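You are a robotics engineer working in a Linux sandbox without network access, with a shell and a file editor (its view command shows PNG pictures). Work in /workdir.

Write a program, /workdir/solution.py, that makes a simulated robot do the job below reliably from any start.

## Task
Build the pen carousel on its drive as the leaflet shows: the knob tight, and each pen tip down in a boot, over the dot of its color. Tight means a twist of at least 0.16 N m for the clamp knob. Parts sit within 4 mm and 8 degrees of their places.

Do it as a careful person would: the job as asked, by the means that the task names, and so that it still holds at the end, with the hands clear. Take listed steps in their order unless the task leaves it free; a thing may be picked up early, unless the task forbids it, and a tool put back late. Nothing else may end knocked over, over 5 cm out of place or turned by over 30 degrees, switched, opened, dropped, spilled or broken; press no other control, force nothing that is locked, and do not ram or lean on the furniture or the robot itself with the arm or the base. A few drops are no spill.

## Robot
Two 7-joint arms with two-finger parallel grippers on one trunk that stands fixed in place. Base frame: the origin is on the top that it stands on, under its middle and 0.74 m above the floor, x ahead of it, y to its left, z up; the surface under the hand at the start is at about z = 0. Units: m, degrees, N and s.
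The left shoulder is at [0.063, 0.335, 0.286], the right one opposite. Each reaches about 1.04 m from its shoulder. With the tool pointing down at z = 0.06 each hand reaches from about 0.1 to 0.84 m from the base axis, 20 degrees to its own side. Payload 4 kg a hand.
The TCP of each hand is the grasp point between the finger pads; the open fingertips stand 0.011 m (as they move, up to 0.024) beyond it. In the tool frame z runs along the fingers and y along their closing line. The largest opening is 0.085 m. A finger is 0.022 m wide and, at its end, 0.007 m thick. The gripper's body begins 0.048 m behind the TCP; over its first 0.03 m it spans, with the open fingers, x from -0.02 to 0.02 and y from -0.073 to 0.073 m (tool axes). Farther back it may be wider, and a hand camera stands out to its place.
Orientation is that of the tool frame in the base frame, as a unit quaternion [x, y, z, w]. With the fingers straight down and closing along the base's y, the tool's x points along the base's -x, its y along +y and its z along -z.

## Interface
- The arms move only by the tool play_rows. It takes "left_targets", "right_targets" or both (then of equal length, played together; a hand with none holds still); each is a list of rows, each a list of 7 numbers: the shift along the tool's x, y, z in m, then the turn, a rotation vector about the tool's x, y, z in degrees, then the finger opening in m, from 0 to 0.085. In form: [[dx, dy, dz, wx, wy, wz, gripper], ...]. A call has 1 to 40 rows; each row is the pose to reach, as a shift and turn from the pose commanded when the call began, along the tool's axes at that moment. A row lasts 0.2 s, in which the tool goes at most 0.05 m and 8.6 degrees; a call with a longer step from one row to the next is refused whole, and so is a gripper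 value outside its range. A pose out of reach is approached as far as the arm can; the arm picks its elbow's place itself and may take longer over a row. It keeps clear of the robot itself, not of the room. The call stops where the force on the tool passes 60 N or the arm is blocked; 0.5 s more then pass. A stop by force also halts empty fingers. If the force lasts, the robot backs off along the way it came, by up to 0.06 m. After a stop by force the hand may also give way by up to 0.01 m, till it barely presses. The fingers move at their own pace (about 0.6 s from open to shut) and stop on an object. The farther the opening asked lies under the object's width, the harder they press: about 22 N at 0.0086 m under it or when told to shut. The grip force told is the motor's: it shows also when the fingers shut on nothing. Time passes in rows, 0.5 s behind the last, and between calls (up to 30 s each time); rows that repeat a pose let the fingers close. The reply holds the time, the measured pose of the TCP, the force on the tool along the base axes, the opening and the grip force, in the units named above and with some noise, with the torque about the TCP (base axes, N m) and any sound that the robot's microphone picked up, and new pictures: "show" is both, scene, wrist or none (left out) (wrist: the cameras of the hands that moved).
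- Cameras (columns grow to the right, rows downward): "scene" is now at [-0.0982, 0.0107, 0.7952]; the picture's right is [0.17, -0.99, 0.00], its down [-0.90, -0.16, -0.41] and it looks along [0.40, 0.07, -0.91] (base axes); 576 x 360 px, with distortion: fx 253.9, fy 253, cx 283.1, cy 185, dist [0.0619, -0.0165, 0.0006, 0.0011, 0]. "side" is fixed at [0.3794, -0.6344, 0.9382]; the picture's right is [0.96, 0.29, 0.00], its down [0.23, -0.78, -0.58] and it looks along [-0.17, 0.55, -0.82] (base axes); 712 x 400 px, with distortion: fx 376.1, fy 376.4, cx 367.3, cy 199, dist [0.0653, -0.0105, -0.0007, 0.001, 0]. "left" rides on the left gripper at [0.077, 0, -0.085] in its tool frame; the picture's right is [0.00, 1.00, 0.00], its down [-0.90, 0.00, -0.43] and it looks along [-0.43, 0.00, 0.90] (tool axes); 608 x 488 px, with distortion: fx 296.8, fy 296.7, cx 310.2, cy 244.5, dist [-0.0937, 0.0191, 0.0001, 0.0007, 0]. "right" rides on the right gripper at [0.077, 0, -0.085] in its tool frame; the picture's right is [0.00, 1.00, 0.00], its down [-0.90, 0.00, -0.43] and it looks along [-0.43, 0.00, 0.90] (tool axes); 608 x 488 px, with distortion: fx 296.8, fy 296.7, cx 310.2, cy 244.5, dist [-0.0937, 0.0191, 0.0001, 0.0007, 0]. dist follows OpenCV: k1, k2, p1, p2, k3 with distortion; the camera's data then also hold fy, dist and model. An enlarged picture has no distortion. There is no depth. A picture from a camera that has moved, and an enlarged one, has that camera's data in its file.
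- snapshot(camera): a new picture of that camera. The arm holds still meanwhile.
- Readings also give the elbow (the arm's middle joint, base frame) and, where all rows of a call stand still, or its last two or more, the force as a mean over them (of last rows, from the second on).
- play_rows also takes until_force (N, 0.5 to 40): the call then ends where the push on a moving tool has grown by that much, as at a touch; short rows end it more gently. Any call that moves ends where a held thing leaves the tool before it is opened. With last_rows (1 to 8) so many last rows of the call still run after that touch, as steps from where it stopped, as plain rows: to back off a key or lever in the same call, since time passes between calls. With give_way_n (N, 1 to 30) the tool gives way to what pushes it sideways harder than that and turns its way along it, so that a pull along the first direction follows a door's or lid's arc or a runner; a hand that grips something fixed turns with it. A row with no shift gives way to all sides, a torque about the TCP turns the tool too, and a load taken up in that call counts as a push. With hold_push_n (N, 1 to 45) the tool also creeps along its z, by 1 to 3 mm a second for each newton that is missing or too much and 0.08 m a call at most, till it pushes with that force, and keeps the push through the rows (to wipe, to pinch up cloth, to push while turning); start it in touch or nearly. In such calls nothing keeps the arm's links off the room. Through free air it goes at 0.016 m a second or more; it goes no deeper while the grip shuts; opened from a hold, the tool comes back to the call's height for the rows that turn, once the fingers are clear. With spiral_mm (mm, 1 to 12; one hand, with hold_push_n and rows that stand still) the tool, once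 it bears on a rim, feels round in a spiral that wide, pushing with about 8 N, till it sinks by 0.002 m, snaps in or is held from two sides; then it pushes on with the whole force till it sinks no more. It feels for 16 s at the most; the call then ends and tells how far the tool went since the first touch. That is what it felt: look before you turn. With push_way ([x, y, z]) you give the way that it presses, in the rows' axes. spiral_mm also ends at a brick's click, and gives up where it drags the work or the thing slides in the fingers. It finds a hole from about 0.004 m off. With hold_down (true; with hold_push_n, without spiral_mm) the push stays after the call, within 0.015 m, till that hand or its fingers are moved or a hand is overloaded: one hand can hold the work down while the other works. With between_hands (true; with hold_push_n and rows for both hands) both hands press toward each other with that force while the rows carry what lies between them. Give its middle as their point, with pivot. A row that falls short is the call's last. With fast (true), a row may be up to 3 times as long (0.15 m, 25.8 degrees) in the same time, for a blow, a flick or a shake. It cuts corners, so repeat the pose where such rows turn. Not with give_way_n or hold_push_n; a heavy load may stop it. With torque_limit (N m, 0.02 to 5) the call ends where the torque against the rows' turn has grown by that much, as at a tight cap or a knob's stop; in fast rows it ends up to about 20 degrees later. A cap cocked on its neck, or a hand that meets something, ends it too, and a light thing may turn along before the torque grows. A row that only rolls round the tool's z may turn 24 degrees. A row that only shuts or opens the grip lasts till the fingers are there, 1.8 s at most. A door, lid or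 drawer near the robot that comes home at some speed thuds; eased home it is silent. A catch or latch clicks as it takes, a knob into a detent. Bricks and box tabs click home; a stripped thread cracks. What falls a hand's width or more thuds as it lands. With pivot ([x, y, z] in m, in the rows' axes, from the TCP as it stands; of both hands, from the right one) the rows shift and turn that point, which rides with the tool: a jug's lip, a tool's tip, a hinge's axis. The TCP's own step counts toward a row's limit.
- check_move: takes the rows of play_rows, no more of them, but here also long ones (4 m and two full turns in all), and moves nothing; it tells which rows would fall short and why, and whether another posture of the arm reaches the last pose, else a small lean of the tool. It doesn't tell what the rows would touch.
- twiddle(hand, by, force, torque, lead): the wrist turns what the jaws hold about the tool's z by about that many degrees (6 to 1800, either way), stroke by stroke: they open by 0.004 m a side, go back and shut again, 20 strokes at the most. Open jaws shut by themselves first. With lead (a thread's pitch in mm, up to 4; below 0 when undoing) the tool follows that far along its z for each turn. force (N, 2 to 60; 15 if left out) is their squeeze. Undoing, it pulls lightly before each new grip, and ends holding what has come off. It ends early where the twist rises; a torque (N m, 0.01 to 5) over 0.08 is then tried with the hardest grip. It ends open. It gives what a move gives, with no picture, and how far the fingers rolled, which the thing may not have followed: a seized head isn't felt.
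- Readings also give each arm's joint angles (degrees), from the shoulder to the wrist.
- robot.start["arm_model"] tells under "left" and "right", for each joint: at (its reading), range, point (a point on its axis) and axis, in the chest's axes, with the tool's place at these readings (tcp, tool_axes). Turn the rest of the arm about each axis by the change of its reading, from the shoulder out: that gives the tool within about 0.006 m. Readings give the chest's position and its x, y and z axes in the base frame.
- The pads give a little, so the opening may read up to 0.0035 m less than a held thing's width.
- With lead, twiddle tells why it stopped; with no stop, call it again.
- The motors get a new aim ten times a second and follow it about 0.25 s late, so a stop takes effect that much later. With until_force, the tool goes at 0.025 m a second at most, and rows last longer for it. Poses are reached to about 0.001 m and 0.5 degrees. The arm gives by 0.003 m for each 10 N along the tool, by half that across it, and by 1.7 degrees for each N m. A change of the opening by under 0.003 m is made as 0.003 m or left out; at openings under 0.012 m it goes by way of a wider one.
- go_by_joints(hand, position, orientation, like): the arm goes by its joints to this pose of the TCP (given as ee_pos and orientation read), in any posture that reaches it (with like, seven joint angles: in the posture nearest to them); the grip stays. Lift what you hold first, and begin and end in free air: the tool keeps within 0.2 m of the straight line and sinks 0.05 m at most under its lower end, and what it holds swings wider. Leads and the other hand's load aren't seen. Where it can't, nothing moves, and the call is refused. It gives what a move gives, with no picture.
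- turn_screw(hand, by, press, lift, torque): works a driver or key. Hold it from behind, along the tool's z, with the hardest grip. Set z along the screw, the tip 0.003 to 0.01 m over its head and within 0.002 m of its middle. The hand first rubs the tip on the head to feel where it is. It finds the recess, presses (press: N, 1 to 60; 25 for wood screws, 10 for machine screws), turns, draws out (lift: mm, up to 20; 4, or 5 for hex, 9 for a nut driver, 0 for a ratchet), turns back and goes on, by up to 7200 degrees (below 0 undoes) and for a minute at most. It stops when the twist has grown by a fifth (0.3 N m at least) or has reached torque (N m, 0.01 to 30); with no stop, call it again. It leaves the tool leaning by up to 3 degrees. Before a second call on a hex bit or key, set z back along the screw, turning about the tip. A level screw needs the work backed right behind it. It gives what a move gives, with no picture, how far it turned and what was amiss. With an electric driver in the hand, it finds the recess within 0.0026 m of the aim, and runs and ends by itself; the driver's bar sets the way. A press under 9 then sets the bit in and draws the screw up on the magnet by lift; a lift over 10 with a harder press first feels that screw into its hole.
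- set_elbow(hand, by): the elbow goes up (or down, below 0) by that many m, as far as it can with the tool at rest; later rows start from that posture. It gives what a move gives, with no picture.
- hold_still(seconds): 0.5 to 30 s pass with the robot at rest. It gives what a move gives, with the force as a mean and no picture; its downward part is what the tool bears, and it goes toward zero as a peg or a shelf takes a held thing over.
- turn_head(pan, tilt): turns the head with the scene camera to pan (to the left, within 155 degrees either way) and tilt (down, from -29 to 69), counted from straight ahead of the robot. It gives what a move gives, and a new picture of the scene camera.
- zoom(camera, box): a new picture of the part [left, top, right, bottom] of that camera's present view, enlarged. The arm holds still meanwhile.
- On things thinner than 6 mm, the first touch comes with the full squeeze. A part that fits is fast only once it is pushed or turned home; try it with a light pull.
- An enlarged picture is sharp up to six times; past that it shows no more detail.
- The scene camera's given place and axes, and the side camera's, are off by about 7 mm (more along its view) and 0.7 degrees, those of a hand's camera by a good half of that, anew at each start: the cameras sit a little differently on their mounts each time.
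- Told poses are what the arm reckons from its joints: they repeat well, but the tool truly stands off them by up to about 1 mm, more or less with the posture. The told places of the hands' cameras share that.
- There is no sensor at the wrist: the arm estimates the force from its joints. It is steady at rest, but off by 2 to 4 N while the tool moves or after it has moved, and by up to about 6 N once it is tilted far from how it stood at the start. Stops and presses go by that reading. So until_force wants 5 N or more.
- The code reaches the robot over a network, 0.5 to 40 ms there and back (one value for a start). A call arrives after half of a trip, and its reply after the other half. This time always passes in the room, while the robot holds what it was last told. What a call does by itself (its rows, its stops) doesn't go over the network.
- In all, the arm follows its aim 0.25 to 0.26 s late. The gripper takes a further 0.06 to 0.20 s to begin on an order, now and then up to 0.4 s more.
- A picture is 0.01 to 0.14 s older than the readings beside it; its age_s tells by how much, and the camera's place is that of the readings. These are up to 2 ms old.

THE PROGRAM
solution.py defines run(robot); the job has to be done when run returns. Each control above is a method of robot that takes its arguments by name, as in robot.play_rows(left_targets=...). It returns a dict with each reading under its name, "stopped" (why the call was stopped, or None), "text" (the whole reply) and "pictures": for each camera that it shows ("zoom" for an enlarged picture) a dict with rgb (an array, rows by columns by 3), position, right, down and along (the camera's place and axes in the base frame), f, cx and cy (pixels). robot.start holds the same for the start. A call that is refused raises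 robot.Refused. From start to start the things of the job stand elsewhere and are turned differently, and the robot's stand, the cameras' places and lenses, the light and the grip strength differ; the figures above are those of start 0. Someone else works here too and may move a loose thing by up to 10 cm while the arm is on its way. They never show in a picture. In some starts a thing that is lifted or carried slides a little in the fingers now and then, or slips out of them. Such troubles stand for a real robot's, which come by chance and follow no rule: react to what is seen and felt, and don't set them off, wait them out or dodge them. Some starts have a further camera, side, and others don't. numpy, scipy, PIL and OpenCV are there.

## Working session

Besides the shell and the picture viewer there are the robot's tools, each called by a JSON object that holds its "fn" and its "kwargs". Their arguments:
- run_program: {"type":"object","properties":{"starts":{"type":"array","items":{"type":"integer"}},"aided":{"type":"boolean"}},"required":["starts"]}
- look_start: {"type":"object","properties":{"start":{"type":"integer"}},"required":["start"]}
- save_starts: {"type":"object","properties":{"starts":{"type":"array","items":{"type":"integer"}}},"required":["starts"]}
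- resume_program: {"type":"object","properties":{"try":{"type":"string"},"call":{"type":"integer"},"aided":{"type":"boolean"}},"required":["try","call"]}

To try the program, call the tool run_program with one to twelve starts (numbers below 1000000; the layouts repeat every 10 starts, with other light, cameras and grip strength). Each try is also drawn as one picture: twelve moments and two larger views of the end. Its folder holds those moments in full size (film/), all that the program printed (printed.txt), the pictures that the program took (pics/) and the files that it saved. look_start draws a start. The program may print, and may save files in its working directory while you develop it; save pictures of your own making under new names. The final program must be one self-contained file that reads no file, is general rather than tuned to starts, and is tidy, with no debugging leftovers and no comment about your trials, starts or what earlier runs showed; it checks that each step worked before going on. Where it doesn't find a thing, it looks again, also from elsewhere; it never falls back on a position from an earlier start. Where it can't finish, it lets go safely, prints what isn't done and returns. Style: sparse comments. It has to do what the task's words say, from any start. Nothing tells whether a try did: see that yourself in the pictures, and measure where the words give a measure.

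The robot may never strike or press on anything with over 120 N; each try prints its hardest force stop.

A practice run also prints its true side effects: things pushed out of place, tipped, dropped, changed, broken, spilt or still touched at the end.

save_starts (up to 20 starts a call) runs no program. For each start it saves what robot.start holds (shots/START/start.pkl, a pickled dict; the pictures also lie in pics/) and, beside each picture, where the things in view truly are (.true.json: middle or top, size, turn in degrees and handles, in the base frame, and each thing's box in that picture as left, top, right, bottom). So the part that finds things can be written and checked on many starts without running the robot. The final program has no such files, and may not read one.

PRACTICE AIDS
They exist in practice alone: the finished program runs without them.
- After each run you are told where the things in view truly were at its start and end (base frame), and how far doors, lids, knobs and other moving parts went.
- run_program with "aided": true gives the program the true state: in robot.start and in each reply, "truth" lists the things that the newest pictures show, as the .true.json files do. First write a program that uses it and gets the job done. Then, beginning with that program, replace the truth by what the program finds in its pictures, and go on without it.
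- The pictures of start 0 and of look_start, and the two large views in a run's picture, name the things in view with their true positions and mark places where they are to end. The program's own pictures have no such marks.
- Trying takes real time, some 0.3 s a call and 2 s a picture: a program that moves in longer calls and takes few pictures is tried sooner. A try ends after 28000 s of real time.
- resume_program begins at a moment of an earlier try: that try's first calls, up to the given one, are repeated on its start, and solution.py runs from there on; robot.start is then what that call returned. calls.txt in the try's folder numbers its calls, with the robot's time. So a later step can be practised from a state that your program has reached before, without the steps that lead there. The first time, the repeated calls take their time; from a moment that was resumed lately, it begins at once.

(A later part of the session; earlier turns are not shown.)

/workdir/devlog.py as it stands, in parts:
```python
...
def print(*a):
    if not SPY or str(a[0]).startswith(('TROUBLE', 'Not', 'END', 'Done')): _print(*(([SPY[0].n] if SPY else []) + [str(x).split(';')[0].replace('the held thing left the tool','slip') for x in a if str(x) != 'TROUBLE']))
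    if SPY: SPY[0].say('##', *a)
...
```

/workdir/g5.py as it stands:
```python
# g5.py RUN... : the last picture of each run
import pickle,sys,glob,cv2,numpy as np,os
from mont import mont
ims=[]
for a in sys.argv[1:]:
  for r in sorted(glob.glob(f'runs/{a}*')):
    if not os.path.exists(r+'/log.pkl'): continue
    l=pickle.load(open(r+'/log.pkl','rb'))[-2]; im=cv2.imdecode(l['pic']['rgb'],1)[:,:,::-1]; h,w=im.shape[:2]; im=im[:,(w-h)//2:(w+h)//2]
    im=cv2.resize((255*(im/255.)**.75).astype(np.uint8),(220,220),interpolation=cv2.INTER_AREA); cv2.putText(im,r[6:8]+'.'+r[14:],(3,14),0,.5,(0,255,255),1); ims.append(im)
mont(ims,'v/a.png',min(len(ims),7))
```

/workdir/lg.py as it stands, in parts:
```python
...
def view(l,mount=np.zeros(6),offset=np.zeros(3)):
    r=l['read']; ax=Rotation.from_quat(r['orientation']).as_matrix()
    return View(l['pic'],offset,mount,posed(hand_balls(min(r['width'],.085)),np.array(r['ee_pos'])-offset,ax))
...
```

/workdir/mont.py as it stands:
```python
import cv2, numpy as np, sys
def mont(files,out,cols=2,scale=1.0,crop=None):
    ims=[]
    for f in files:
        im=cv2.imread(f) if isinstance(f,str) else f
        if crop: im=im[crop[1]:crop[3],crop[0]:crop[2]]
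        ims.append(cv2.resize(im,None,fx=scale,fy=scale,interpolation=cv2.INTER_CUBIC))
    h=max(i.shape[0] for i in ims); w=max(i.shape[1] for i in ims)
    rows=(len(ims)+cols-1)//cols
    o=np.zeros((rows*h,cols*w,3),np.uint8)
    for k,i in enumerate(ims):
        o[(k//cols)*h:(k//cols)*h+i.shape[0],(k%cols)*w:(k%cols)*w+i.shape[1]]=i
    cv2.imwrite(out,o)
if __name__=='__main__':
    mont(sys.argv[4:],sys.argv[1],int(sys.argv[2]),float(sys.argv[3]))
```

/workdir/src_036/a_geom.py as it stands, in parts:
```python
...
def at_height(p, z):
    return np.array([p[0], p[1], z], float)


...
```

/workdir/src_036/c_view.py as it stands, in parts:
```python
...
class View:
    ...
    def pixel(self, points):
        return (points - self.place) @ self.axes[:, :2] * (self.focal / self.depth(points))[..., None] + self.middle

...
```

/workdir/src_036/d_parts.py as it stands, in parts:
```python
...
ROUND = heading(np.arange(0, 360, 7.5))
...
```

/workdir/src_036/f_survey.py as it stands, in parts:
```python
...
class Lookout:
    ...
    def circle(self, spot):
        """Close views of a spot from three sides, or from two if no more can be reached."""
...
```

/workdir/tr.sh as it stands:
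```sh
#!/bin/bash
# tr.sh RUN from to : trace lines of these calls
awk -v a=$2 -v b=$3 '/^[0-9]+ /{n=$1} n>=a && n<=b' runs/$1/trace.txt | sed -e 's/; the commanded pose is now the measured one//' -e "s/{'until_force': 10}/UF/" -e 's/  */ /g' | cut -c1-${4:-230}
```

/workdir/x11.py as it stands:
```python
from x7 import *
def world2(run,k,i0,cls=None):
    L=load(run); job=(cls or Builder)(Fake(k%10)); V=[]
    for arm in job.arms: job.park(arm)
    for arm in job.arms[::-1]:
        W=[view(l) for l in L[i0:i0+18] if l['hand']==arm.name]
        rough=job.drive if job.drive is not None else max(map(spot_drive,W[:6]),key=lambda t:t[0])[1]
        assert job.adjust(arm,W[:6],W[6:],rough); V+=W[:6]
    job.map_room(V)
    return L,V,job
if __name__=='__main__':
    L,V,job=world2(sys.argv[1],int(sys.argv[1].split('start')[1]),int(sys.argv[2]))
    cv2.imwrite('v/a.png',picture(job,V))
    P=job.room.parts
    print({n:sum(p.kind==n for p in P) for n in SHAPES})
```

```bash
cd /workdir && python3 g5.py 036 && ./tr.sh 036_start135 295 480 200 | head -120; cat x7.py lg.py g4.py
```

```text
295 go_b r 808+1.7 [ 0.3305 -0.0805 0.2112] q [ 11 37 0 98 -38 86 -31] F [-0.9, 0.2, -1.3] w 0.0119 29.3 
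296 go_b r 809+1.5 [ 0.3267 -0.0863 0.1848] q [ 3 34 0 116 -51 71 -26] F [-1.0, 0.6, -0.6] w 0.0119 29.7 
297 zoom r [220, 193, 418, 352] # 79
## load pen [ 0.3694 -0.3571 -0.2895] 0.93 [-0.1029 0.0015 0.1735] True
298 zoom r [151, 37, 418, 251] # 80
## carrier [-0.2308 0.2463 0.6041] 0.0 0.78
299 play r 810+0.9 [ 0.3267 -0.0859 0.185 ] q [ 3 34 0 116 -51 71 -26] F [-1.2, 0.6, -0.7] w 0.0119 30.2 (1, [-0.3, 0.1, 0.2, 4.0]) 
300 play r 814+3.9 [ 0.3269 -0.085 0.1047] q [ 2 46 -1 117 -55 64 -16] F [-1.1, -1.4, 0.2] w 0.0119 30.0 (17, [66.0, 1.5, 45.2, 4.0]) UF 
## seat Seat(kind='pen', dot=6) fall 2.9 cost 0.2 [ 0.266 0.4203 -0.0891]
301 play r 815+1.0 [ 0.3269 -0.085 0.1047] q [ 2 46 -1 117 -55 64 -16] F [-1.0, -1.7, 0.4] w 0.0168 0.0 (1, [0.0, 0.0, 0.0, 17.0]) 
302 play r 816+1.1 [ 0.3262 -0.0854 0.14 ] q [ 2 40 -1 117 -53 67 -21] F [-0.2, 0.2, -2.3] w 0.0168 0.0 (3, [-28.9, -0.7, -19.8, 17.0]) 
303 play r 817+1.1 [ 0.361 -0.1472 0.153 ] q [ -4 41 2 110 -46 75 -22] F [-2.3, 0.7, -0.5] w 0.0168 0.1 (2, [28.9, 0.7, -65.2, 17.0]) 
304 zoom r [253, 155, 377, 255] # 81
## confirm pen [0.4652 0.3528 0.2306] 0.94
305 go_b r 847+30.0 [ 0.1547 -0.2044 0.0981] q [ 51 32 -2 127 1 56 -1] F [0.2, 1.9, -1.3] w 0.0168 0.0 
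306 zoom r [216, 128, 414, 286] # 82
## track pen [-0.0508 0.2017 0. ] 0.94 0.94 
## colour [1, 5, 3, 7, 2, 4] [0.13 0.09 0.04 0.14 0.07 0.04]
## take pen 7 right cost 4.8 [ 0.1289 -0.2381 0.0082] 0.012 0.024 -40
307 play r 850+2.7 [ 0.1438 -0.217 0.0625] q [ 52 41 -2 127 2 53 -1] F [1.0, 0.8, -1.5] w 0.0235 0.2 (1, [6.9, -1.2, 38.1, 24.0]) 
308 play r 852+2.0 [ 0.1439 -0.2168 0.0278] q [ 53 46 -2 127 2 47 -2] F [-0.1, 0.5, -1.3] w 0.0235 0.1 (7, [22.5, 0.0, 26.8, 24.0]) UF 
309 play r 853+1.3 [ 0.1438 -0.2168 0.0278] q [ 53 46 -2 127 2 47 -2] F [-0.2, 0.5, -1.1] w 0.0035 0.0 (1, [0.0, 0.0, 0.0, 4.0]) 
## TROUBLE the fingers didn't get the blue pen
310 play r 854+0.9 [ 0.1438 -0.2168 0.0278] q [ 53 46 -2 127 2 47 -2] F [-0.2, 0.5, -1.1] w 0.0093 0.0 (1, [0.0, 0.0, 0.0, 9.5]) 
311 play r 856+2.1 [ 0.1435 -0.2168 0.1599] q [ 51 25 -3 124 1 71 -1] F [0.8, -0.7, -2.7] w 0.0093 0.1 (7, [-85.5, -0.3, -101.3, 9.5]) 
312 go_b r 888+31.5 [ 0.3599 -0.4503 0.3995] q [-15 1 7 89 0 90 22] F [1.3, 1.4, -1.2] w 0.0093 0.1 
313 go_b l 896+7.7 [ 0.1572 -0.2583 0.1432] q [ 74 56 -3 48 -7 87 140] F [-0.5, 1.6, -1.6] w 0.0165 0.2 
314 zoom l [235, 145, 393, 271] # 83
315 go_b l 905+9.2 [ 0.3868 -0.2011 0.1679] q [ 44 38 -2 88 -39 41 -24] F [0.6, 1.2, -1.3] w 0.0165 0.1 
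316 go_b l 909+4.0 [ 0.1551 -0.1992 0.1051] q [ 68 37 0 103 -41 34 -88] F [1.2, 0.5, -1.5] w 0.0165 0.1 
317 zoom l [224, 151, 404, 296] # 84
## track pen [1.9384 4.1255 0. ] 0.13 0.14 
## TROUBLE the blue pen isn't where it was
318 play l 910+1.4 [ 0.1555 -0.199 0.1601] q [ 71 31 4 100 -37 41 -96] F [0.7, 1.4, -2.4] w 0.0165 0.0 (3, [-22.9, 0.1, -49.4, 17.0]) 
319 go_b l 916+5.7 [0.3591 0.331 0.3997] q [ 8 -2 8 92 0 91 0] F [-0.5, -0.2, -0.6] w 0.0165 0.0 
320 go_b r 920+3.7 [ 0.1281 -0.2377 0.2796] q [ 52 -27 -1 130 0 77 1] F [0.9, -0.5, -0.5] w 0.0093 0.0 
321 zoom r [124, 0, 484, 290] # 85
322 go_b r 927+7.7 [ 0.2055 -0.4096 0.123 ] q [-71 52 -56 117 22 76 138] F [-1.2, 0.1, -1.1] w 0.0093 0.1 
323 zoom r [203, 113, 424, 291] # 86
324 go_b r 932+5.1 [ 0.1382 -0.2253 0.1234] q [ 25 63 -74 125 36 88 128] F [0.8, 0.0, -2.7] w 0.0093 0.1 
325 zoom r [202, 115, 424, 292] # 87
326 go_b r 942+9.7 [ 0.0625 -0.4345 0.2736] q [ 10 -50 80 122 9 93 113] F [-1.0, 1.2, 0.5] w 0.0093 0.0 
327 go_b r 956+13.5 [ 0.062 -0.435 0.1229] q [ -68 47 62 133 -28 75 -141] F [-0.6, -0.3, -0.2] w 0.0093 0.0 
328 zoom r [202, 114, 424, 292] # 88
## hunt pen 7 [ 0.1187 -0.3368 0.01 ] 3
## locate pen [ 0.1179 -0.3358 0.01 ] [ 0.11 -0.99 0.13] support 0.79 colour 0.88 open 0.23
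 REFUSED go_by_joints {'position': array([ 0.064, -0.426, 0.191]), 'like': array([ -57.268, 53.356, 87.703, 129.453, -23.455, 92.302, -127.622])} it found no way there; nothing moved
329 go_b r 999+43.6 [ 0.2116 -0.4379 0.3261] q [-66 -14 4 119 -20 85 103] F [-0.6, 0.3, -1.0] w 0.0093 0.2 
330 go_b r 1004+4.8 [ 0.36 -0.4499 0.4 ] q [-33 2 -11 88 0 91 22] F [0.0, 0.7, 0.1] w 0.0093 0.0 
331 go_b l 1010+6.2 [ 0.2214 -0.0117 0.1258] q [ 65 24 0 115 0 42 110] F [-1.6, 2.6, -0.3] w 0.0165 0.0 
332 zoom l [227, 151, 399, 289] # 89
## track pen [0.8587 0.1432 0. ] 0.95 0.95 
## colour [1, 5, 3, 2, 4, 7] [0.15 0.09 0.04 0.07 0.04 0. ]
## nudge 1 left cost 11.6 [ 0.2251 -0.0124 0.0082] 0.0065 [-0.0129 -0.0014 0. ] [ 0.2231 -0.0127 0.0408] 0
333 play l 1028+18.3 [ 0.2213 -0.0117 0.1257] q [ 65 24 0 115 0 42 110] F [-1.5, 2.6, 0.0] w 0.0 31.8 (1, [0.0, 0.0, 0.0, 0.0]) 
334 play l 1029+0.9 [ 0.2225 -0.0117 0.0755] q [ 64 30 0 118 0 32 109] F [0.0, 2.9, -1.7] w 0.0 32.5 (2, [-0.9, 0.0, 50.0, 0.0]) 
335 play l 1031+2.1 [ 0.2225 -0.0115 0.0405] q [ 64 35 -1 119 1 26 108] F [-0.3, 1.7, 0.7] w 0.0 32.2 (8, [0.0, 0.0, 35.0, 0.0]) UF 
336 play l 1032+0.8 [ 0.2228 -0.012 0.04 ] q [ 64 35 -1 119 1 26 108] F [-0.4, 1.4, 3.0] w 0.0 30.0 (1, [0.0, 0.0, 2.0, 0.0]) 
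337 play l 1034+1.5 [ 0.2088 -0.0137 0.04 ] q [ 67 34 1 120 -1 25 108] F [-2.5, 0.2, 2.0] w 0.0 29.5 (5, [13.0, -0.0, 0.0, 0.0]) {'until_force': 15} 
338 play l 1035+1.1 [ 0.2095 -0.0128 0.0742] q [ 66 30 0 119 0 31 108] F [-1.0, 2.6, 0.8] w 0.0 32.5 (3, [0.0, 0.0, -35.0, 0.0]) 
339 play l 1036+0.9 [ 0.2226 -0.0115 0.1257] q [ 64 24 0 115 0 41 109] F [2.1, 2.3, 1.0] w 0.0299 0.1 (2, [-13.0, 0.0, -52.0, 30.0]) 
340 zoom l [228, 144, 401, 283] # 90
## track pen [-5.9053 0.556 0. ] 0.44 0.91 
341 go_b l 1068+31.8 [0.3593 0.3308 0.4 ] q [ 2 -2 2 92 0 90 0] F [-0.9, 2.7, 0.1] w 0.0299 0.2 
342 go_b r 1072+4.6 [ 0.2344 -0.0421 0.1436] q [ 42 16 -4 126 -22 37 96] F [-0.1, -0.4, -0.1] w 0.0093 0.1 
343 zoom r [233, 147, 392, 274] # 91
344 go_b r 1078+5.6 [0.208 0.0684 0.0921] q [ 67 60 -22 67 25 97 3] F [1.0, -0.5, -2.2] w 0.0093 0.0 
345 zoom r [226, 163, 399, 301] # 92
## track pen [-0.4308 -0.0316 0. ] 0.81 0.81 
## colour [1, 5, 3, 2, 4, 7] [0.1 0.09 0.04 0.07 0.04 0. ]
## take pen 1 right cost 6.0 [ 0.2136 -0.0125 0.0082] 0.012 0.016 -40
346 play r 1081+3.2 [0.2116 0.0135 0.063 ] q [ 64 57 -22 81 25 86 0] F [-0.3, 2.1, -1.6] w 0.0159 0.1 (2, [-22.5, -0.5, 58.2, 16.0]) 
347 play r 1083+2.0 [0.2119 0.0135 0.0274] q [ 64 61 -21 81 26 83 -1] F [0.2, 1.2, -1.7] w 0.0159 0.0 (7, [22.5, 0.0, 26.8, 16.0]) UF 
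348 play r 1084+0.9 [0.2119 0.0135 0.0273] q [ 64 61 -21 81 26 83 -1] F [0.2, 1.2, -1.6] w 0.0119 28.4 (1, [0.0, 0.0, 0.0, 4.0]) 
349 play r 1085+1.5 [0.2118 0.014 0.0975] q [ 64 54 -22 81 24 90 1] F [0.2, 1.4, -1.6] w 0.0119 28.0 (5, [-45.0, 0.0, -53.6, 4.0]) 
## lay [0.15 0.09 0.0089] cost 3.0
350 go_b r 1091+5.5 [ 0.1445 -0.2171 0.16 ] q [ 50 25 -5 124 2 71 -2] F [0.8, 1.7, -3.1] w 0.0119 28.5 
351 go_b r 1095+4.0 [0.1296 0.1013 0.1023] q [ 65 64 -66 89 66 100 6] F [0.4, 0.4, -0.6] w 0.0119 28.5 
352 play r 1098+3.5 [0.1305 0.1015 0.0317] q [ 66 71 -62 90 70 95 3] F [-0.2, 0.8, 0.3] w 0.0119 28.4 (15, [36.1, 0.0, 60.0, 4.0]) UF 
353 play r 1099+1.1 [0.1305 0.1015 0.0317] q [ 66 71 -62 91 70 95 3] F [-0.1, 0.8, 0.4] w 0.0197 0.1 (1, [0.0, 0.0, 0.0, 19.9]) 
354 play r 1100+1.1 [0.1303 0.1016 0.0674] q [ 65 67 -64 90 68 97 5] F [0.2, 1.3, -0.6] w 0.0197 0.1 (3, [-18.0, 0.0, -30.0, 19.9]) 
355 play r 1102+1.0 [0.0927 0.1233 0.1047] q [ 71 65 -64 83 64 101 7] F [-0.7, 1.2, 0.3] w 0.0197 0.0 (2, [18.0, -0.0, -55.0, 19.9]) 
356 go_b r 1126+24.9 [0.1255 0.1087 0.0922] q [ 67 64 -62 88 64 97 8] F [-0.6, 1.5, -0.3] w 0.0197 0.1 
357 go_b r 1130+3.8 [ 0.1456 -0.2174 0.1595] q [ 49 26 -5 124 2 71 -2] F [1.8, 0.5, -2.0] w 0.0197 0.0 
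358 go_b r 1134+3.8 [ 0.3597 -0.4502 0.3996] q [-13 1 10 88 0 91 22] F [0.7, 0.9, -0.5] w 0.0197 0.0 
359 go_b l 1141+7.4 [0.2145 0.054 0.0976] q [ 19 55 -52 98 21 74 131] F [1.9, 2.3, -1.0] w 0.0299 0.0 
360 zoom l [225, 133, 402, 275] # 93
## track pen [-1.1861 2.5222 -0.0024] 0.77 0.9 
## colour [5, 3, 2, 4, 7, 1] [0.09 0.04 0.07 0.04 0. 0.32]
## take pen 1 left cost 1.5 [0.1488 0.0925 0.0082] 0.012 0.024 35
361 play l 1144+2.8 [0.1709 0.0821 0.0632] q [ 19 56 -50 110 22 63 127] F [0.1, 2.6, -1.8] w 0.0241 0.1 (2, [22.0, 2.6, 57.7, 24.0]) 
362 play l 1146+2.2 [0.1713 0.0814 0.0276] q [ 20 60 -48 110 25 59 126] F [1.2, 2.6, -0.8] w 0.0241 0.2 (8, [-20.1, 0.0, 28.7, 24.0]) UF 
363 play l 1147+0.9 [0.1713 0.0814 0.0276] q [ 20 60 -48 110 25 59 126] F [1.3, 2.8, -0.8] w 0.0119 28.7 (1, [0.0, 0.0, 0.0, 4.0]) 
364 play l 1149+1.5 [0.1719 0.0816 0.098 ] q [ 18 52 -53 108 19 67 128] F [0.0, 2.3, 0.5] w 0.0119 28.4 (5, [40.2, 0.0, -57.3, 4.0]) 
365 go_b l 1154+5.4 [0.4192 0.3303 0.17 ] q [ -2 17 -2 114 1 48 50] F [-1.7, 1.3, 0.0] w 0.0119 28.4 
366 go_b l 1161+6.9 [0.3486 0.0212 0.1874] q [ 13 28 0 121 -64 57 -39] F [1.1, 0.1, -2.2] w 0.0119 28.9 
367 zoom l [218, 185, 414, 343] # 94
## load pen [-0.3259 -0.8877 -1.2326] 0.88 [-0.3266 1.1448 0.5753] True
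368 zoom l [155, 51, 410, 256] # 95
## carrier [-0.0525 -0.1065 0.1852] 0.3 0.79
369 play l 1162+0.9 [0.3491 0.0196 0.1872] q [ 14 27 0 121 -64 56 -40] F [1.0, 2.3, -2.1] w 0.0119 28.4 (1, [-0.4, 0.7, 1.6, 4.0]) 
370 play l 1166+3.7 [0.349 0.0194 0.1068] q [ 12 39 -3 124 -73 49 -23] F [1.8, -0.2, -0.8] w 0.0119 27.6 (16, [59.2, -0.8, 53.8, 4.0]) UF 
## seat Seat(kind='pen', dot=1) fall 2.8 cost 0.2 [-0.1223 -0.0423 -0.2126]
371 play l 1167+0.9 [0.349 0.0194 0.1069] q [ 12 39 -3 124 -73 49 -23] F [1.9, -0.2, -0.7] w 0.0168 0.1 (1, [0.0, 0.0, 0.0, 17.0]) 
372 play l 1168+1.2 [0.3491 0.0197 0.1422] q [ 13 33 -2 123 -69 51 -31] F [1.8, -0.9, -0.9] w 0.0168 0.0 (3, [-25.9, 0.3, -23.6, 17.0]) 
373 play l 1169+0.9 [0.3643 0.0805 0.1642] q [ 6 30 2 121 -60 59 -32] F [1.3, 1.8, -1.0] w 0.0168 0.0 (2, [25.9, -0.3, -61.4, 17.0]) 
374 zoom l [252, 152, 376, 252] # 96
## confirm pen [ 0.413 -0.2752 0.358 ] 0.9
## TROUBLE the fingers have no room at the blue pen
375 go_b l 1193+24.4 [0.359 0.3311 0.4003] q [ 2 -2 3 92 0 91 0] F [-1.5, 1.8, 0.9] w 0.0168 0.0 
376 go_b l 1195+1.5 [0.4686 0.2807 0.3397] q [ 7 14 0 84 0 82 -7] F [-0.4, 2.0, 0.5] w 0.0168 0.1 
377 zoom l [124, 0, 484, 290] # 97
378 go_b l 1196+1.7 [0.3289 0.2808 0.3398] q [ 8 -5 -2 105 0 80 -10] F [0.2, 1.4, 1.1] w 0.0168 0.0 
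379 zoom l [124, 0, 484, 290] # 98
380 go_b l 1198+1.4 [0.2087 0.281 0.3397] q [ 12 -14 -1 113 -2 90 -13] F [0.1, 2.9, -0.8] w 0.0168 0.1 
381 zoom l [124, 0, 484, 290] # 99
382 go_b l 1200+2.8 [0.2092 0.0413 0.3394] q [ 52 6 -4 95 -8 85 -54] F [-1.7, 1.4, -0.8] w 0.0168 0.1 
383 zoom l [124, 0, 484, 290] # 100
384 go_b l 1202+1.4 [0.3296 0.0414 0.34 ] q [ 47 12 0 87 0 82 -47] F [1.6, 1.9, 0.4] w 0.0168 0.0 
385 zoom l [124, 0, 484, 290] # 101
from lg import *
from sim import Fake
from x3 import mosaic
def world(run,k,cls=None):
    L=load(run); job=(cls or Lookout)(Fake(k%10)); V=[]
    for arm in job.arms: job.park(arm)
    for arm in job.arms[::-1]:
        W=[view(l) for l in L[:18] if l['hand']==arm.name]
        rough=job.drive if job.drive is not None else max(map(spot_drive,W[:6]),key=lambda t:t[0])[1]
        assert job.adjust(arm,W[:6],W[6:],rough); V+=W[:6]
    job.map_room(V)
    return L,V,job
def picture(job,V):
    im=bgr(mosaic(V,x0=-.1),.8); px=lambda s:(np.c_[.44-s[:,1],.6-s[:,0]]/.0012).astype(np.int32)
    for p in job.room.parts:
        for s in p.solids(): cv2.polylines(im,[cv2.convexHull(px(s))],True,(0,255,255))
        cv2.putText(im,'%s %.2f'%(p.kind[:2] if p.dot is None else 'pu or br ye bk re gr bl'.split()[p.dot],p.score),(int((.44-p.p[1])/.0012)+12,int((.6-p.p[0])/.0012)),0,.4,(255,255,255))
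    for b in job.room.fixtures+job.room.posts: cv2.polylines(im,[cv2.convexHull(px(rim(b,0)))],True,(255,0,255))
    for u in px(GRID[job.room.to_unknown==0][::3]): cv2.circle(im,tuple(u.tolist()),1,(0,0,255),-1)
    return im
if __name__=='__main__':
    ims=[]
    for k in map(int,sys.argv[1:]):
        t=time.time(); L,V,job=world(f'012_start{k}',k); P=job.room.parts
        print(k,round(time.time()-t),round(job.room.wall,2),round(job.flats),{n:sum(p.kind==n for p in P) for n in SHAPES},' '.join('%d:%.2f/%.2f'%(p.dot,p.unlike[p.dot],np.delete(p.unlike,p.dot).min()) for p in sorted((p for p in P if p.kind=='pen'),key=lambda p:p.dot)))
        if k==30: print(job.arms[0].palette.dots)
        ims.append(picture(job,V))
        r=job.room; pickle.dump(dict(fixtures=r.fixtures,wall=r.wall,to_unknown=r.to_unknown,drive=job.drive,flats=job.flats,dots=job.arms[0].palette.dots,parts=[(p.kind,p.p,p.axes,p.dot) for p in P]),open(f'v/room{k%10}.pkl','wb'))
    mont(ims[:4],'v/a.png',2)
import pickle,glob,time,sys
from mont import mont
exec(''.join(open(f).read() for f in sorted(glob.glob('/workdir/src/*.py'))))
np.set_printoptions(precision=4,suppress=True,linewidth=200)
def load(run):
    L=pickle.load(open(f'/workdir/runs/{run}/log.pkl','rb'))
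    for l in L: l['pic']['rgb']=cv2.imdecode(l['pic']['rgb'],1)
    return L
def view(l,mount=np.zeros(6),offset=np.zeros(3)):
    r=l['read']; ax=Rotation.from_quat(r['orientation']).as_matrix()
    return View(l['pic'],offset,mount,posed(hand_balls(min(r['width'],.085)),np.array(r['ee_pos'])-offset,ax))
def bgr(x,g=1.0): 
    x=x['pic']['rgb'] if isinstance(x,dict) else x.rgb if hasattr(x,'rgb') else x
    return np.ascontiguousarray((255*(np.clip(x,0,255)/255.)**g).astype(np.uint8)[:,:,::-1])
import re
def cals(run):
    out={}; first=None
    for l in open(f'/workdir/runs/{run}/trace.txt'):
        if l.startswith('## cal '):
            a=[np.array(x.split(),float) for x in re.findall(r'\[([^\]]*)\]',l)]
            first=a[0] if first is None else first
            out[l.split()[2]]=(a[1],a[0][:3]-first[:3])
    return out,first
def tagged(run,tag):
    T=open(f'/workdir/runs/{run}/trace.txt').read().split('\n'); out=[]; last=None; take=None
    for l in T:
        if re.match(r'\d+ zoom',l): last=int(l.split('#')[-1])
        if l.startswith('## take'): take=l.split()
        if l.startswith('##') and l[2:].split()[0]==tag: out.append((last,take,l))
    return out
def pose(l,offset=0):
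    r=l['read']; return np.array(r['ee_pos'])-offset,Rotation.from_quat(r['orientation']).as_matrix()
def draw(im,v,part,col=(0,255,255)):
    for u in v.pixel(edges(v,part)[0]): cv2.circle(im,tuple(np.round(u).astype(int).tolist()),1,col,-1)
    return im
from lg import *
ims=[]; cache={}
for a in sys.argv[1:]:
    r,i=a.split(':'); run=glob.glob('runs/*'+r)[-1][5:] if '_' not in r else r
    if run not in cache: cache[run]=load(run)
    im=bgr(cache[run][int(i)],.8); cv2.putText(im,a[-12:],(5,25),0,.8,(0,255,255),2); ims.append(cv2.resize(im,(400,321),interpolation=cv2.INTER_AREA))
mont(ims,'v/a.png',4)
```

View /workdir/v/a.png

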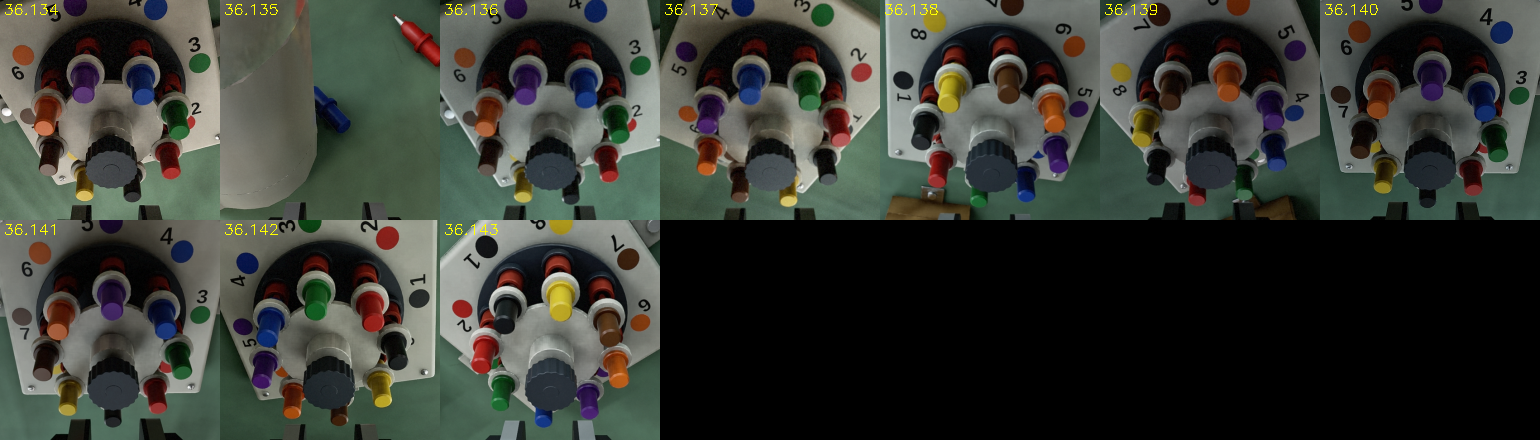

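```bash
cd /workdir && python3 g4.py 036_start135:82 036_start135:85 036_start135:86 036_start135:87 036_start135:88 036_start135:83 && ./tr.sh 036_start135 386 600 160 | grep -E '##|REFUSED' | head -60; ls runs/036_start135 runs/036_start135/film
```

```text
 REFUSED go_by_joints {'position': array([ 0.062, -0.436, 0.183]), 'like': array([ -58.371, 54.538, 85.709, 128.298, -25.267, 92.331, -128.121])} it found no wa
 REFUSED go_by_joints {'position': array([ 0.062, -0.436, 0.183]), 'like': array([ -58.371, 54.538, 85.709, 128.298, -25.267, 92.331, -128.121])} it found no wa
## hunt pen 7 [ 0.1185 -0.3375 0.01 ] 3
## locate pen [ 0.118 -0.3355 0.0099] [ 0.12 -0.98 0.17] support 0.82 colour 0.86 open 0.21
## TROUBLE the fingers have no room at the blue pen
 REFUSED go_by_joints {'position': array([ 0.061, -0.435, 0.183]), 'like': array([ -58.491, 54.511, 85.761, 128.418, -25.158, 92.169, -127.962])} it found no wa
 REFUSED go_by_joints {'position': array([ 0.061, -0.435, 0.183]), 'like': array([ -58.491, 54.511, 85.761, 128.418, -25.158, 92.169, -127.962])} it found no wa
## hunt pen 7 [ 0.1179 -0.3366 0.01 ] 3
## locate pen [ 0.1178 -0.3356 0.0101] [ 0.12 -0.98 0.17] support 0.81 colour 0.87 open 0.19
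## TROUBLE the fingers have no room at the blue pen
 REFUSED go_by_joints {'position': array([ 0.061, -0.435, 0.183]), 'like': array([ -58.46 , 54.521, 85.742, 128.374, -25.193, 92.221, -128.011])} it found no wa
## hunt pen 7 [ 0.1181 -0.3369 0.01 ] 3
## locate pen [ 0.1182 -0.3355 0.0099] [ 0.12 -0.98 0.17] support 0.74 colour 0.85 open 0.26
## track pen [-0.3533 -0.0712 0. ] 0.87 0.87 
## colour [5, 3, 2, 4, 7] [0.09 0.04 0.07 0.04 0.26]
## TROUBLE there is no good grip on the blue pen
## TROUBLE the fingers have no room at the blue pen
 REFUSED go_by_joints {'position': array([ 0.061, -0.435, 0.183]), 'like': array([ -58.493, 54.545, 85.695, 128.266, -25.229, 92.289, -128.052])} it found no wa
 REFUSED go_by_joints {'position': array([ 0.061, -0.435, 0.183]), 'like': array([ -58.493, 54.545, 85.695, 128.266, -25.229, 92.289, -128.052])} it found no wa
## hunt pen 7 [ 0.1179 -0.3375 0.01 ] 3
## locate pen [ 0.118 -0.3356 0.0102] [ 0.12 -0.98 0.17] support 0.83 colour 0.86 open 0.23
## TROUBLE the fingers have no room at the blue pen
 REFUSED go_by_joints {'position': array([ 0.062, -0.435, 0.183]), 'like': array([ -58.457, 54.524, 85.736, 128.361, -25.2 , 92.234, -128.021])} it found no way
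 REFUSED go_by_joints {'position': array([ 0.062, -0.435, 0.183]), 'like': array([ -58.457, 54.524, 85.736, 128.361, -25.2 , 92.234, -128.021])} it found no way
## hunt pen 7 [ 0.1181 -0.337 0.01 ] 3
## locate pen [ 0.1179 -0.3355 0.0101] [ 0.12 -0.98 0.16] support 0.82 colour 0.87 open 0.13
## TROUBLE the fingers have no room at the blue pen
 REFUSED go_by_joints {'position': array([ 0.062, -0.435, 0.183]), 'like': array([ -58.407, 54.528, 85.729, 128.343, -25.23 , 92.275, -128.068])} it found no wa
 REFUSED go_by_joints {'position': array([ 0.062, -0.435, 0.183]), 'like': array([ -58.407, 54.528, 85.729, 128.343, -25.23 , 92.275, -128.068])} it found no wa
## hunt pen 7 [ 0.1183 -0.3372 0.01 ] 3
## locate pen [ 0.118 -0.3357 0.01 ] [ 0.11 -0.98 0.16] support 0.77 colour 0.85 open 0.18
## TROUBLE the fingers have no room at the blue pen
 REFUSED go_by_joints {'position': array([ 0.062, -0.436, 0.183]), 'like': array([ -58.351, 54.554, 85.676, 128.224, -25.311, 92.402, -128.181])} it found no wa
## hunt pen 7 [ 0.1186 -0.338 0.01 ] 3
## locate pen [ 0.1179 -0.3356 0.0097] [ 0.12 -0.98 0.16] support 0.80 colour 0.83 open 0.23
## TROUBLE the fingers have no room at the blue pen
## Not done (the fingers have no room at the blue pen). Left to do: fit the blue pen, fit the yellow pen, fit the brown pen, fit the red pen, fit the black pen.
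runs/036_start135:
calls.txt
film
film.png
log.pkl
pics
printed.txt
solution.py
trace.txt

runs/036_start135/film:
00_0s.png
01_47s.png
02_80s.png
03_140s.png
04_208s.png
05_299s.png
06_373s.png
07_660s.png
08_1010s.png
09_1352s.png
10_1512s.png
11_1785s.png
```

View /workdir/v/a.png

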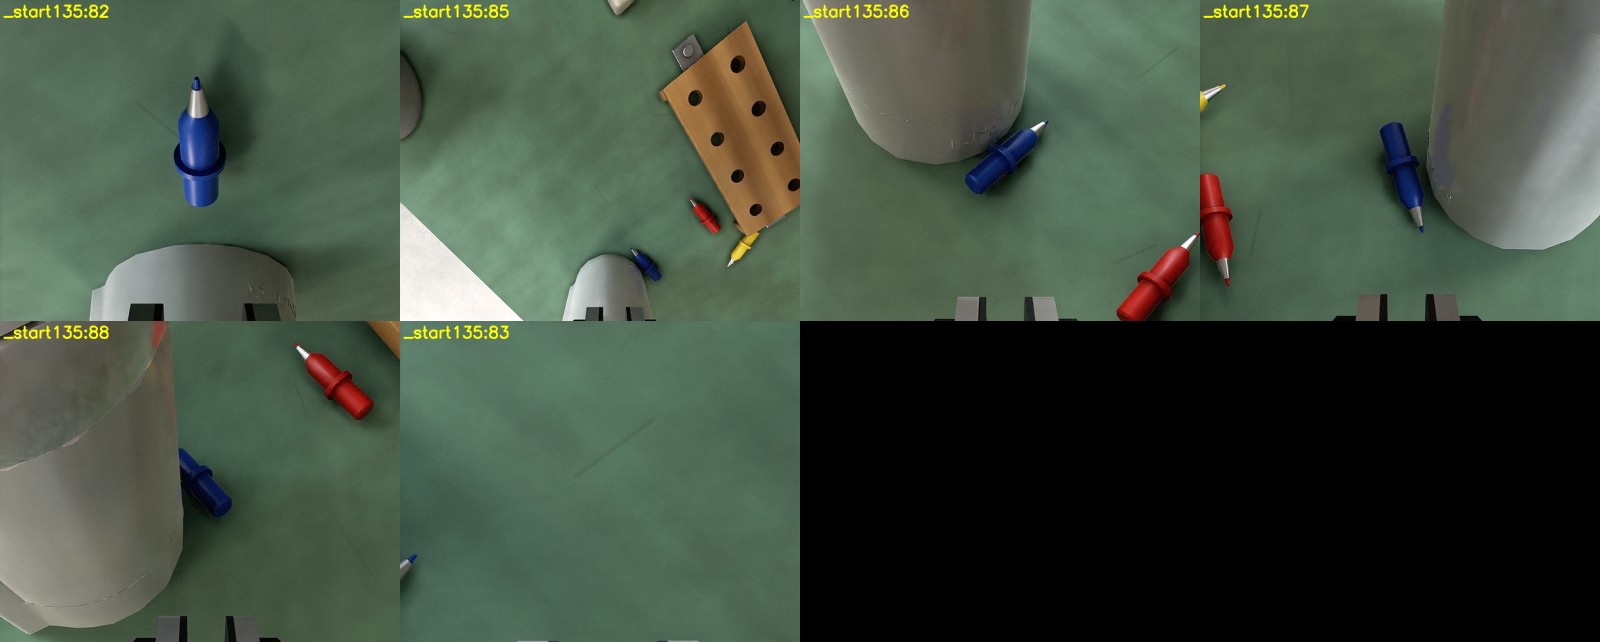

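```bash
cd /workdir && cat sim.py | head -60; cat q35.py; ls v/*.pkl
```

```text
# kinematic stand-in for the robot, to test planning offline
import pickle, numpy as np
from scipy.spatial.transform import Rotation
class Fake:
    class Refused(Exception): pass
    def __init__(s,k):
        s.start=pickle.load(open(f'/workdir/shots/{k}/start.pkl','rb')); s.o=dict(s.start); s.n=0; s.arms={}; s.zs=[]
    def go_by_joints(s,hand,position,orientation,like):
        if s.o[hand+'_finger_force']>2:
            a=np.array(s.o[hand+'_joint angles']); n=int(np.abs(np.array(like)-a).max()/2)+1; s.zs+=list(s.arms[hand].kinematics.forward(np.linspace(a,like,n))[2][:,2])
        o=s.o=dict(s.o); o['clock']+=np.abs(np.array(like)-o[hand+'_joint angles']).max()/20+.5
        o[hand+'_ee_pos']=position; o[hand+'_orientation']=orientation; o[hand+'_joint angles']=like; s.n+=1; o['stopped']=None
        return o
    def play_rows(s,left_targets=None,right_targets=None,**kw):
        hand='left' if left_targets else 'right'; rows=np.array(left_targets or right_targets); o=s.o=dict(s.o); s.n+=1
        d=np.diff(np.vstack([np.zeros(7),rows]),axis=0); assert np.linalg.norm(d[:,:3],axis=1).max()<=.05 and np.linalg.norm(d[:,3:6],axis=1).max()<=8.6 and len(rows)<=40 and 0<=rows[-1,6]<=.085
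        R=Rotation.from_quat(o[hand+'_orientation']); p=np.array(o[hand+'_ee_pos'])+R.apply(rows[-1,:3]); R=R*Rotation.from_rotvec(rows[-1,3:6],degrees=True)
        q,room=s.arms[hand].kinematics.inverse(p+np.zeros((37,1)),R.as_matrix(),np.linspace(-90,90,37)); i=np.abs(q-o[hand+'_joint angles']).max(1).argmin()
        if room[i].min()<0: print('   !! joint limit',q[i].round())
        w=rows[-1,6]; 
        if abs(w-o[hand+'_width'])>1e-6 and not (o[hand+'_finger_force']>2 and w<o[hand+'_width']):
            shut=w<o[hand+'_width']-.004 and np.abs(rows[-1,:3]).max()<1e-6
            o[hand+'_finger_force']=20 if shut else 0; o[hand+'_width']=w+(.002 if shut and (abs(w-.012)<1e-5 or w==0) else .008 if shut else 0)
        o[hand+'_ee_pos']=p.tolist(); o[hand+'_orientation']=R.as_quat().tolist(); o[hand+'_joint angles']=q[i].tolist(); o['clock']+=.2*len(rows)+.5; o['stopped']=None
        return o
    def twiddle(s,**kw):
        o=s.o=dict(s.o); o['stopped']='the twist at the wrist rose'; o['text']='fingers rolled: 2.0'; return o
from x11 import *
import io,contextlib,multiprocessing as mp
def cases(k):
    run=f'034_start{k}'
    with contextlib.redirect_stdout(io.StringIO()): L,V,job=world2(run,k,0)
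    D,done,rest,truth=pickle.load(open(f'runs/{run}/rack.pkl','rb'))
    job.room.parts=[Part(kind,p,a,d) for kind,d,p,a in rest]; out=[]
    def vw(i):
        arm=job.arms[L[i]['hand']=='right']; v=view(L[i],arm.mount,arm.offset); v.palette=arm.palette; return v
    pens=[Part('pen',p,a,d) for d,p,a in done]
    for spot,idx in D:
        near=[p for p in pens if apart(p.along(.0275),spot)<.04]; near=min(near,key=lambda p:apart(p.along(.0275),spot)) if near else None
        out.append((spot,[vw(i) for i in idx],near,[p for p in pens if p is not near]))
    return job,out
def tile(views,spot,fits,txt):
    P=patch(spot,.05,.0005)[::-1,::-1]; v=max(views,key=lambda v:apart(v.place,spot)*0+outside(RACK,v.place)); im=np.ascontiguousarray(v.at(bgr(v,.6),P))
    for f in fits:
        for s in f.solids(): cv2.polylines(im,[cv2.convexHull((100-(s[:,[1,0]]-spot[[1,0]])/.0005).astype(np.int32))],True,(0,255,255))
    cv2.putText(im,txt,(2,12),0,.42,(255,255,255)); return im
def one(k):
    global RACK
    job,out=cases(k); ims=[]; RACK=job.room.rack; base=list(job.room.parts)
    for spot,views,pen,others in out:
        job.room.parts=base+others; job.circle=lambda s:views; n=len(job.room.parts); buf=io.StringIO()
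        if not views: continue
        with contextlib.redirect_stdout(buf): ok=job.hunt(Part('pen',spot,np.eye(3),pen.dot if pen else others[0].dot),spot)
        f=job.room.parts[n:]; t=' '.join(re.findall(r'support ([\d.]+)',buf.getvalue())+re.findall(r'colour ([\d.]+)',buf.getvalue())+['|']+re.findall(r'(\d+ [\d.]+);',buf.getvalue())[:1]).replace('0.','.')
        ims.append(tile(views,spot,f,'%d %s %s'%(k%100,pen.dot if pen else '-',t)))
    return ims
if __name__=='__main__':
    with mp.Pool(2) as p: ims=sum(p.map(one,[129,121,124,123,126,122]),[])
    ims+=[ims[0]*0]*(-len(ims)%6); cv2.imwrite('v/a.png',np.vstack([np.hstack(ims[i:i+6]) for i in range(0,len(ims),6)]))
v/colours.pkl
v/hand_fits.pkl
v/hard_boot5.pkl
v/hard_guide5.pkl
v/hard_knob5.pkl
v/hard_pen1.pkl
v/hard_pen2.pkl
v/hard_pen3.pkl
v/hard_pen4.pkl
v/hard_sleeve5.pkl
v/hard_wheel5.pkl
v/loads.pkl
v/mat_fits.pkl
v/nib_a.pkl
v/nib_b.pkl
v/pens_hand.pkl
v/pens_mat.pkl
v/pens_seat.pkl
v/room0.pkl
v/room1.pkl
v/room15.pkl
v/room2.pkl
v/room3.pkl
v/room5.pkl
v/room6.pkl
v/room7.pkl
v/room8.pkl
v/room9.pkl
```

```bash
cd /workdir
cat q13.py; cat > r1.py <<'E'
from x11 import *
import io,contextlib
run='036_start135'
with contextlib.redirect_stdout(io.StringIO()): L,V,job=world2(run,135,0)
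arm=job.arms[1]
ims=[]
for i in (86,87,88,82):
    v=view(L[i],arm.mount,arm.offset); im=bgr(v,.8)
    for r,c in ((.048,(0,255,255)),(.044,(0,0,255))):
        for u in v.pixel(at_height(arm.shoulder,0)+r*ROUND): cv2.circle(im,tuple(np.round(u).astype(int).tolist()),1,c,-1)
    ims.append(im)
mont(ims,'v/a.png',2)
print(arm.shoulder, arm.kinematics.range, arm.kinematics.length)
E
python3 r1.py
```

```text
# coverage: pens with neither grip nor nudge.  q13.py N seed layouts...
from z4 import *
def fill(job,kind):
    job.room.parts=[]
    for seat in SEATS[:{'pen':12,'boot':1,'wheel':0,'sleeve':9,'guide':10,'knob':11}[kind]]:
        x=job.seated(seat); x.fitted=True; job.room.parts.append(x)
if __name__=='__main__':
    kind,n,seed=sys.argv[1],int(sys.argv[2]),int(sys.argv[3]); rng=np.random.default_rng(seed); out=[]; t=time.time(); N=0
    for k in map(int,sys.argv[4:]):
        job=setup(k,Builder); fill(job,kind)
        for i in range(n):
            p=strew(job,kind,rng); p.dot=0; job.room.parts.append(p); g=job.grips(p,job.arms,[p]); N+=1
            if not g or g[0].cost>4:
                nd=job.plan_nudge(p,job.arms)
                out.append((k,p.kind,p.p,p.axes,g[0].cost if g else 99,nd.cost if nd else 99))
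            job.room.parts.remove(p)
    print(N,'hard',len(out),'no grip',sum(o[4]==99 for o in out),'nothing',sum(o[4]==99==o[5] for o in out),'%.0fs'%(time.time()-t))
    pickle.dump(out,open(f'v/hard_{kind}{seed}.pkl','wb'))
[ 0.0599 -0.3303  0.2857] [[-175.  175.]
 [-126.  126.]
 [-175.  175.]
 [   2.  145.]
 [-175.  175.]
 [-117.  117.]
 [-175.  175.]] [0.4208 0.3143 0.3095]
```

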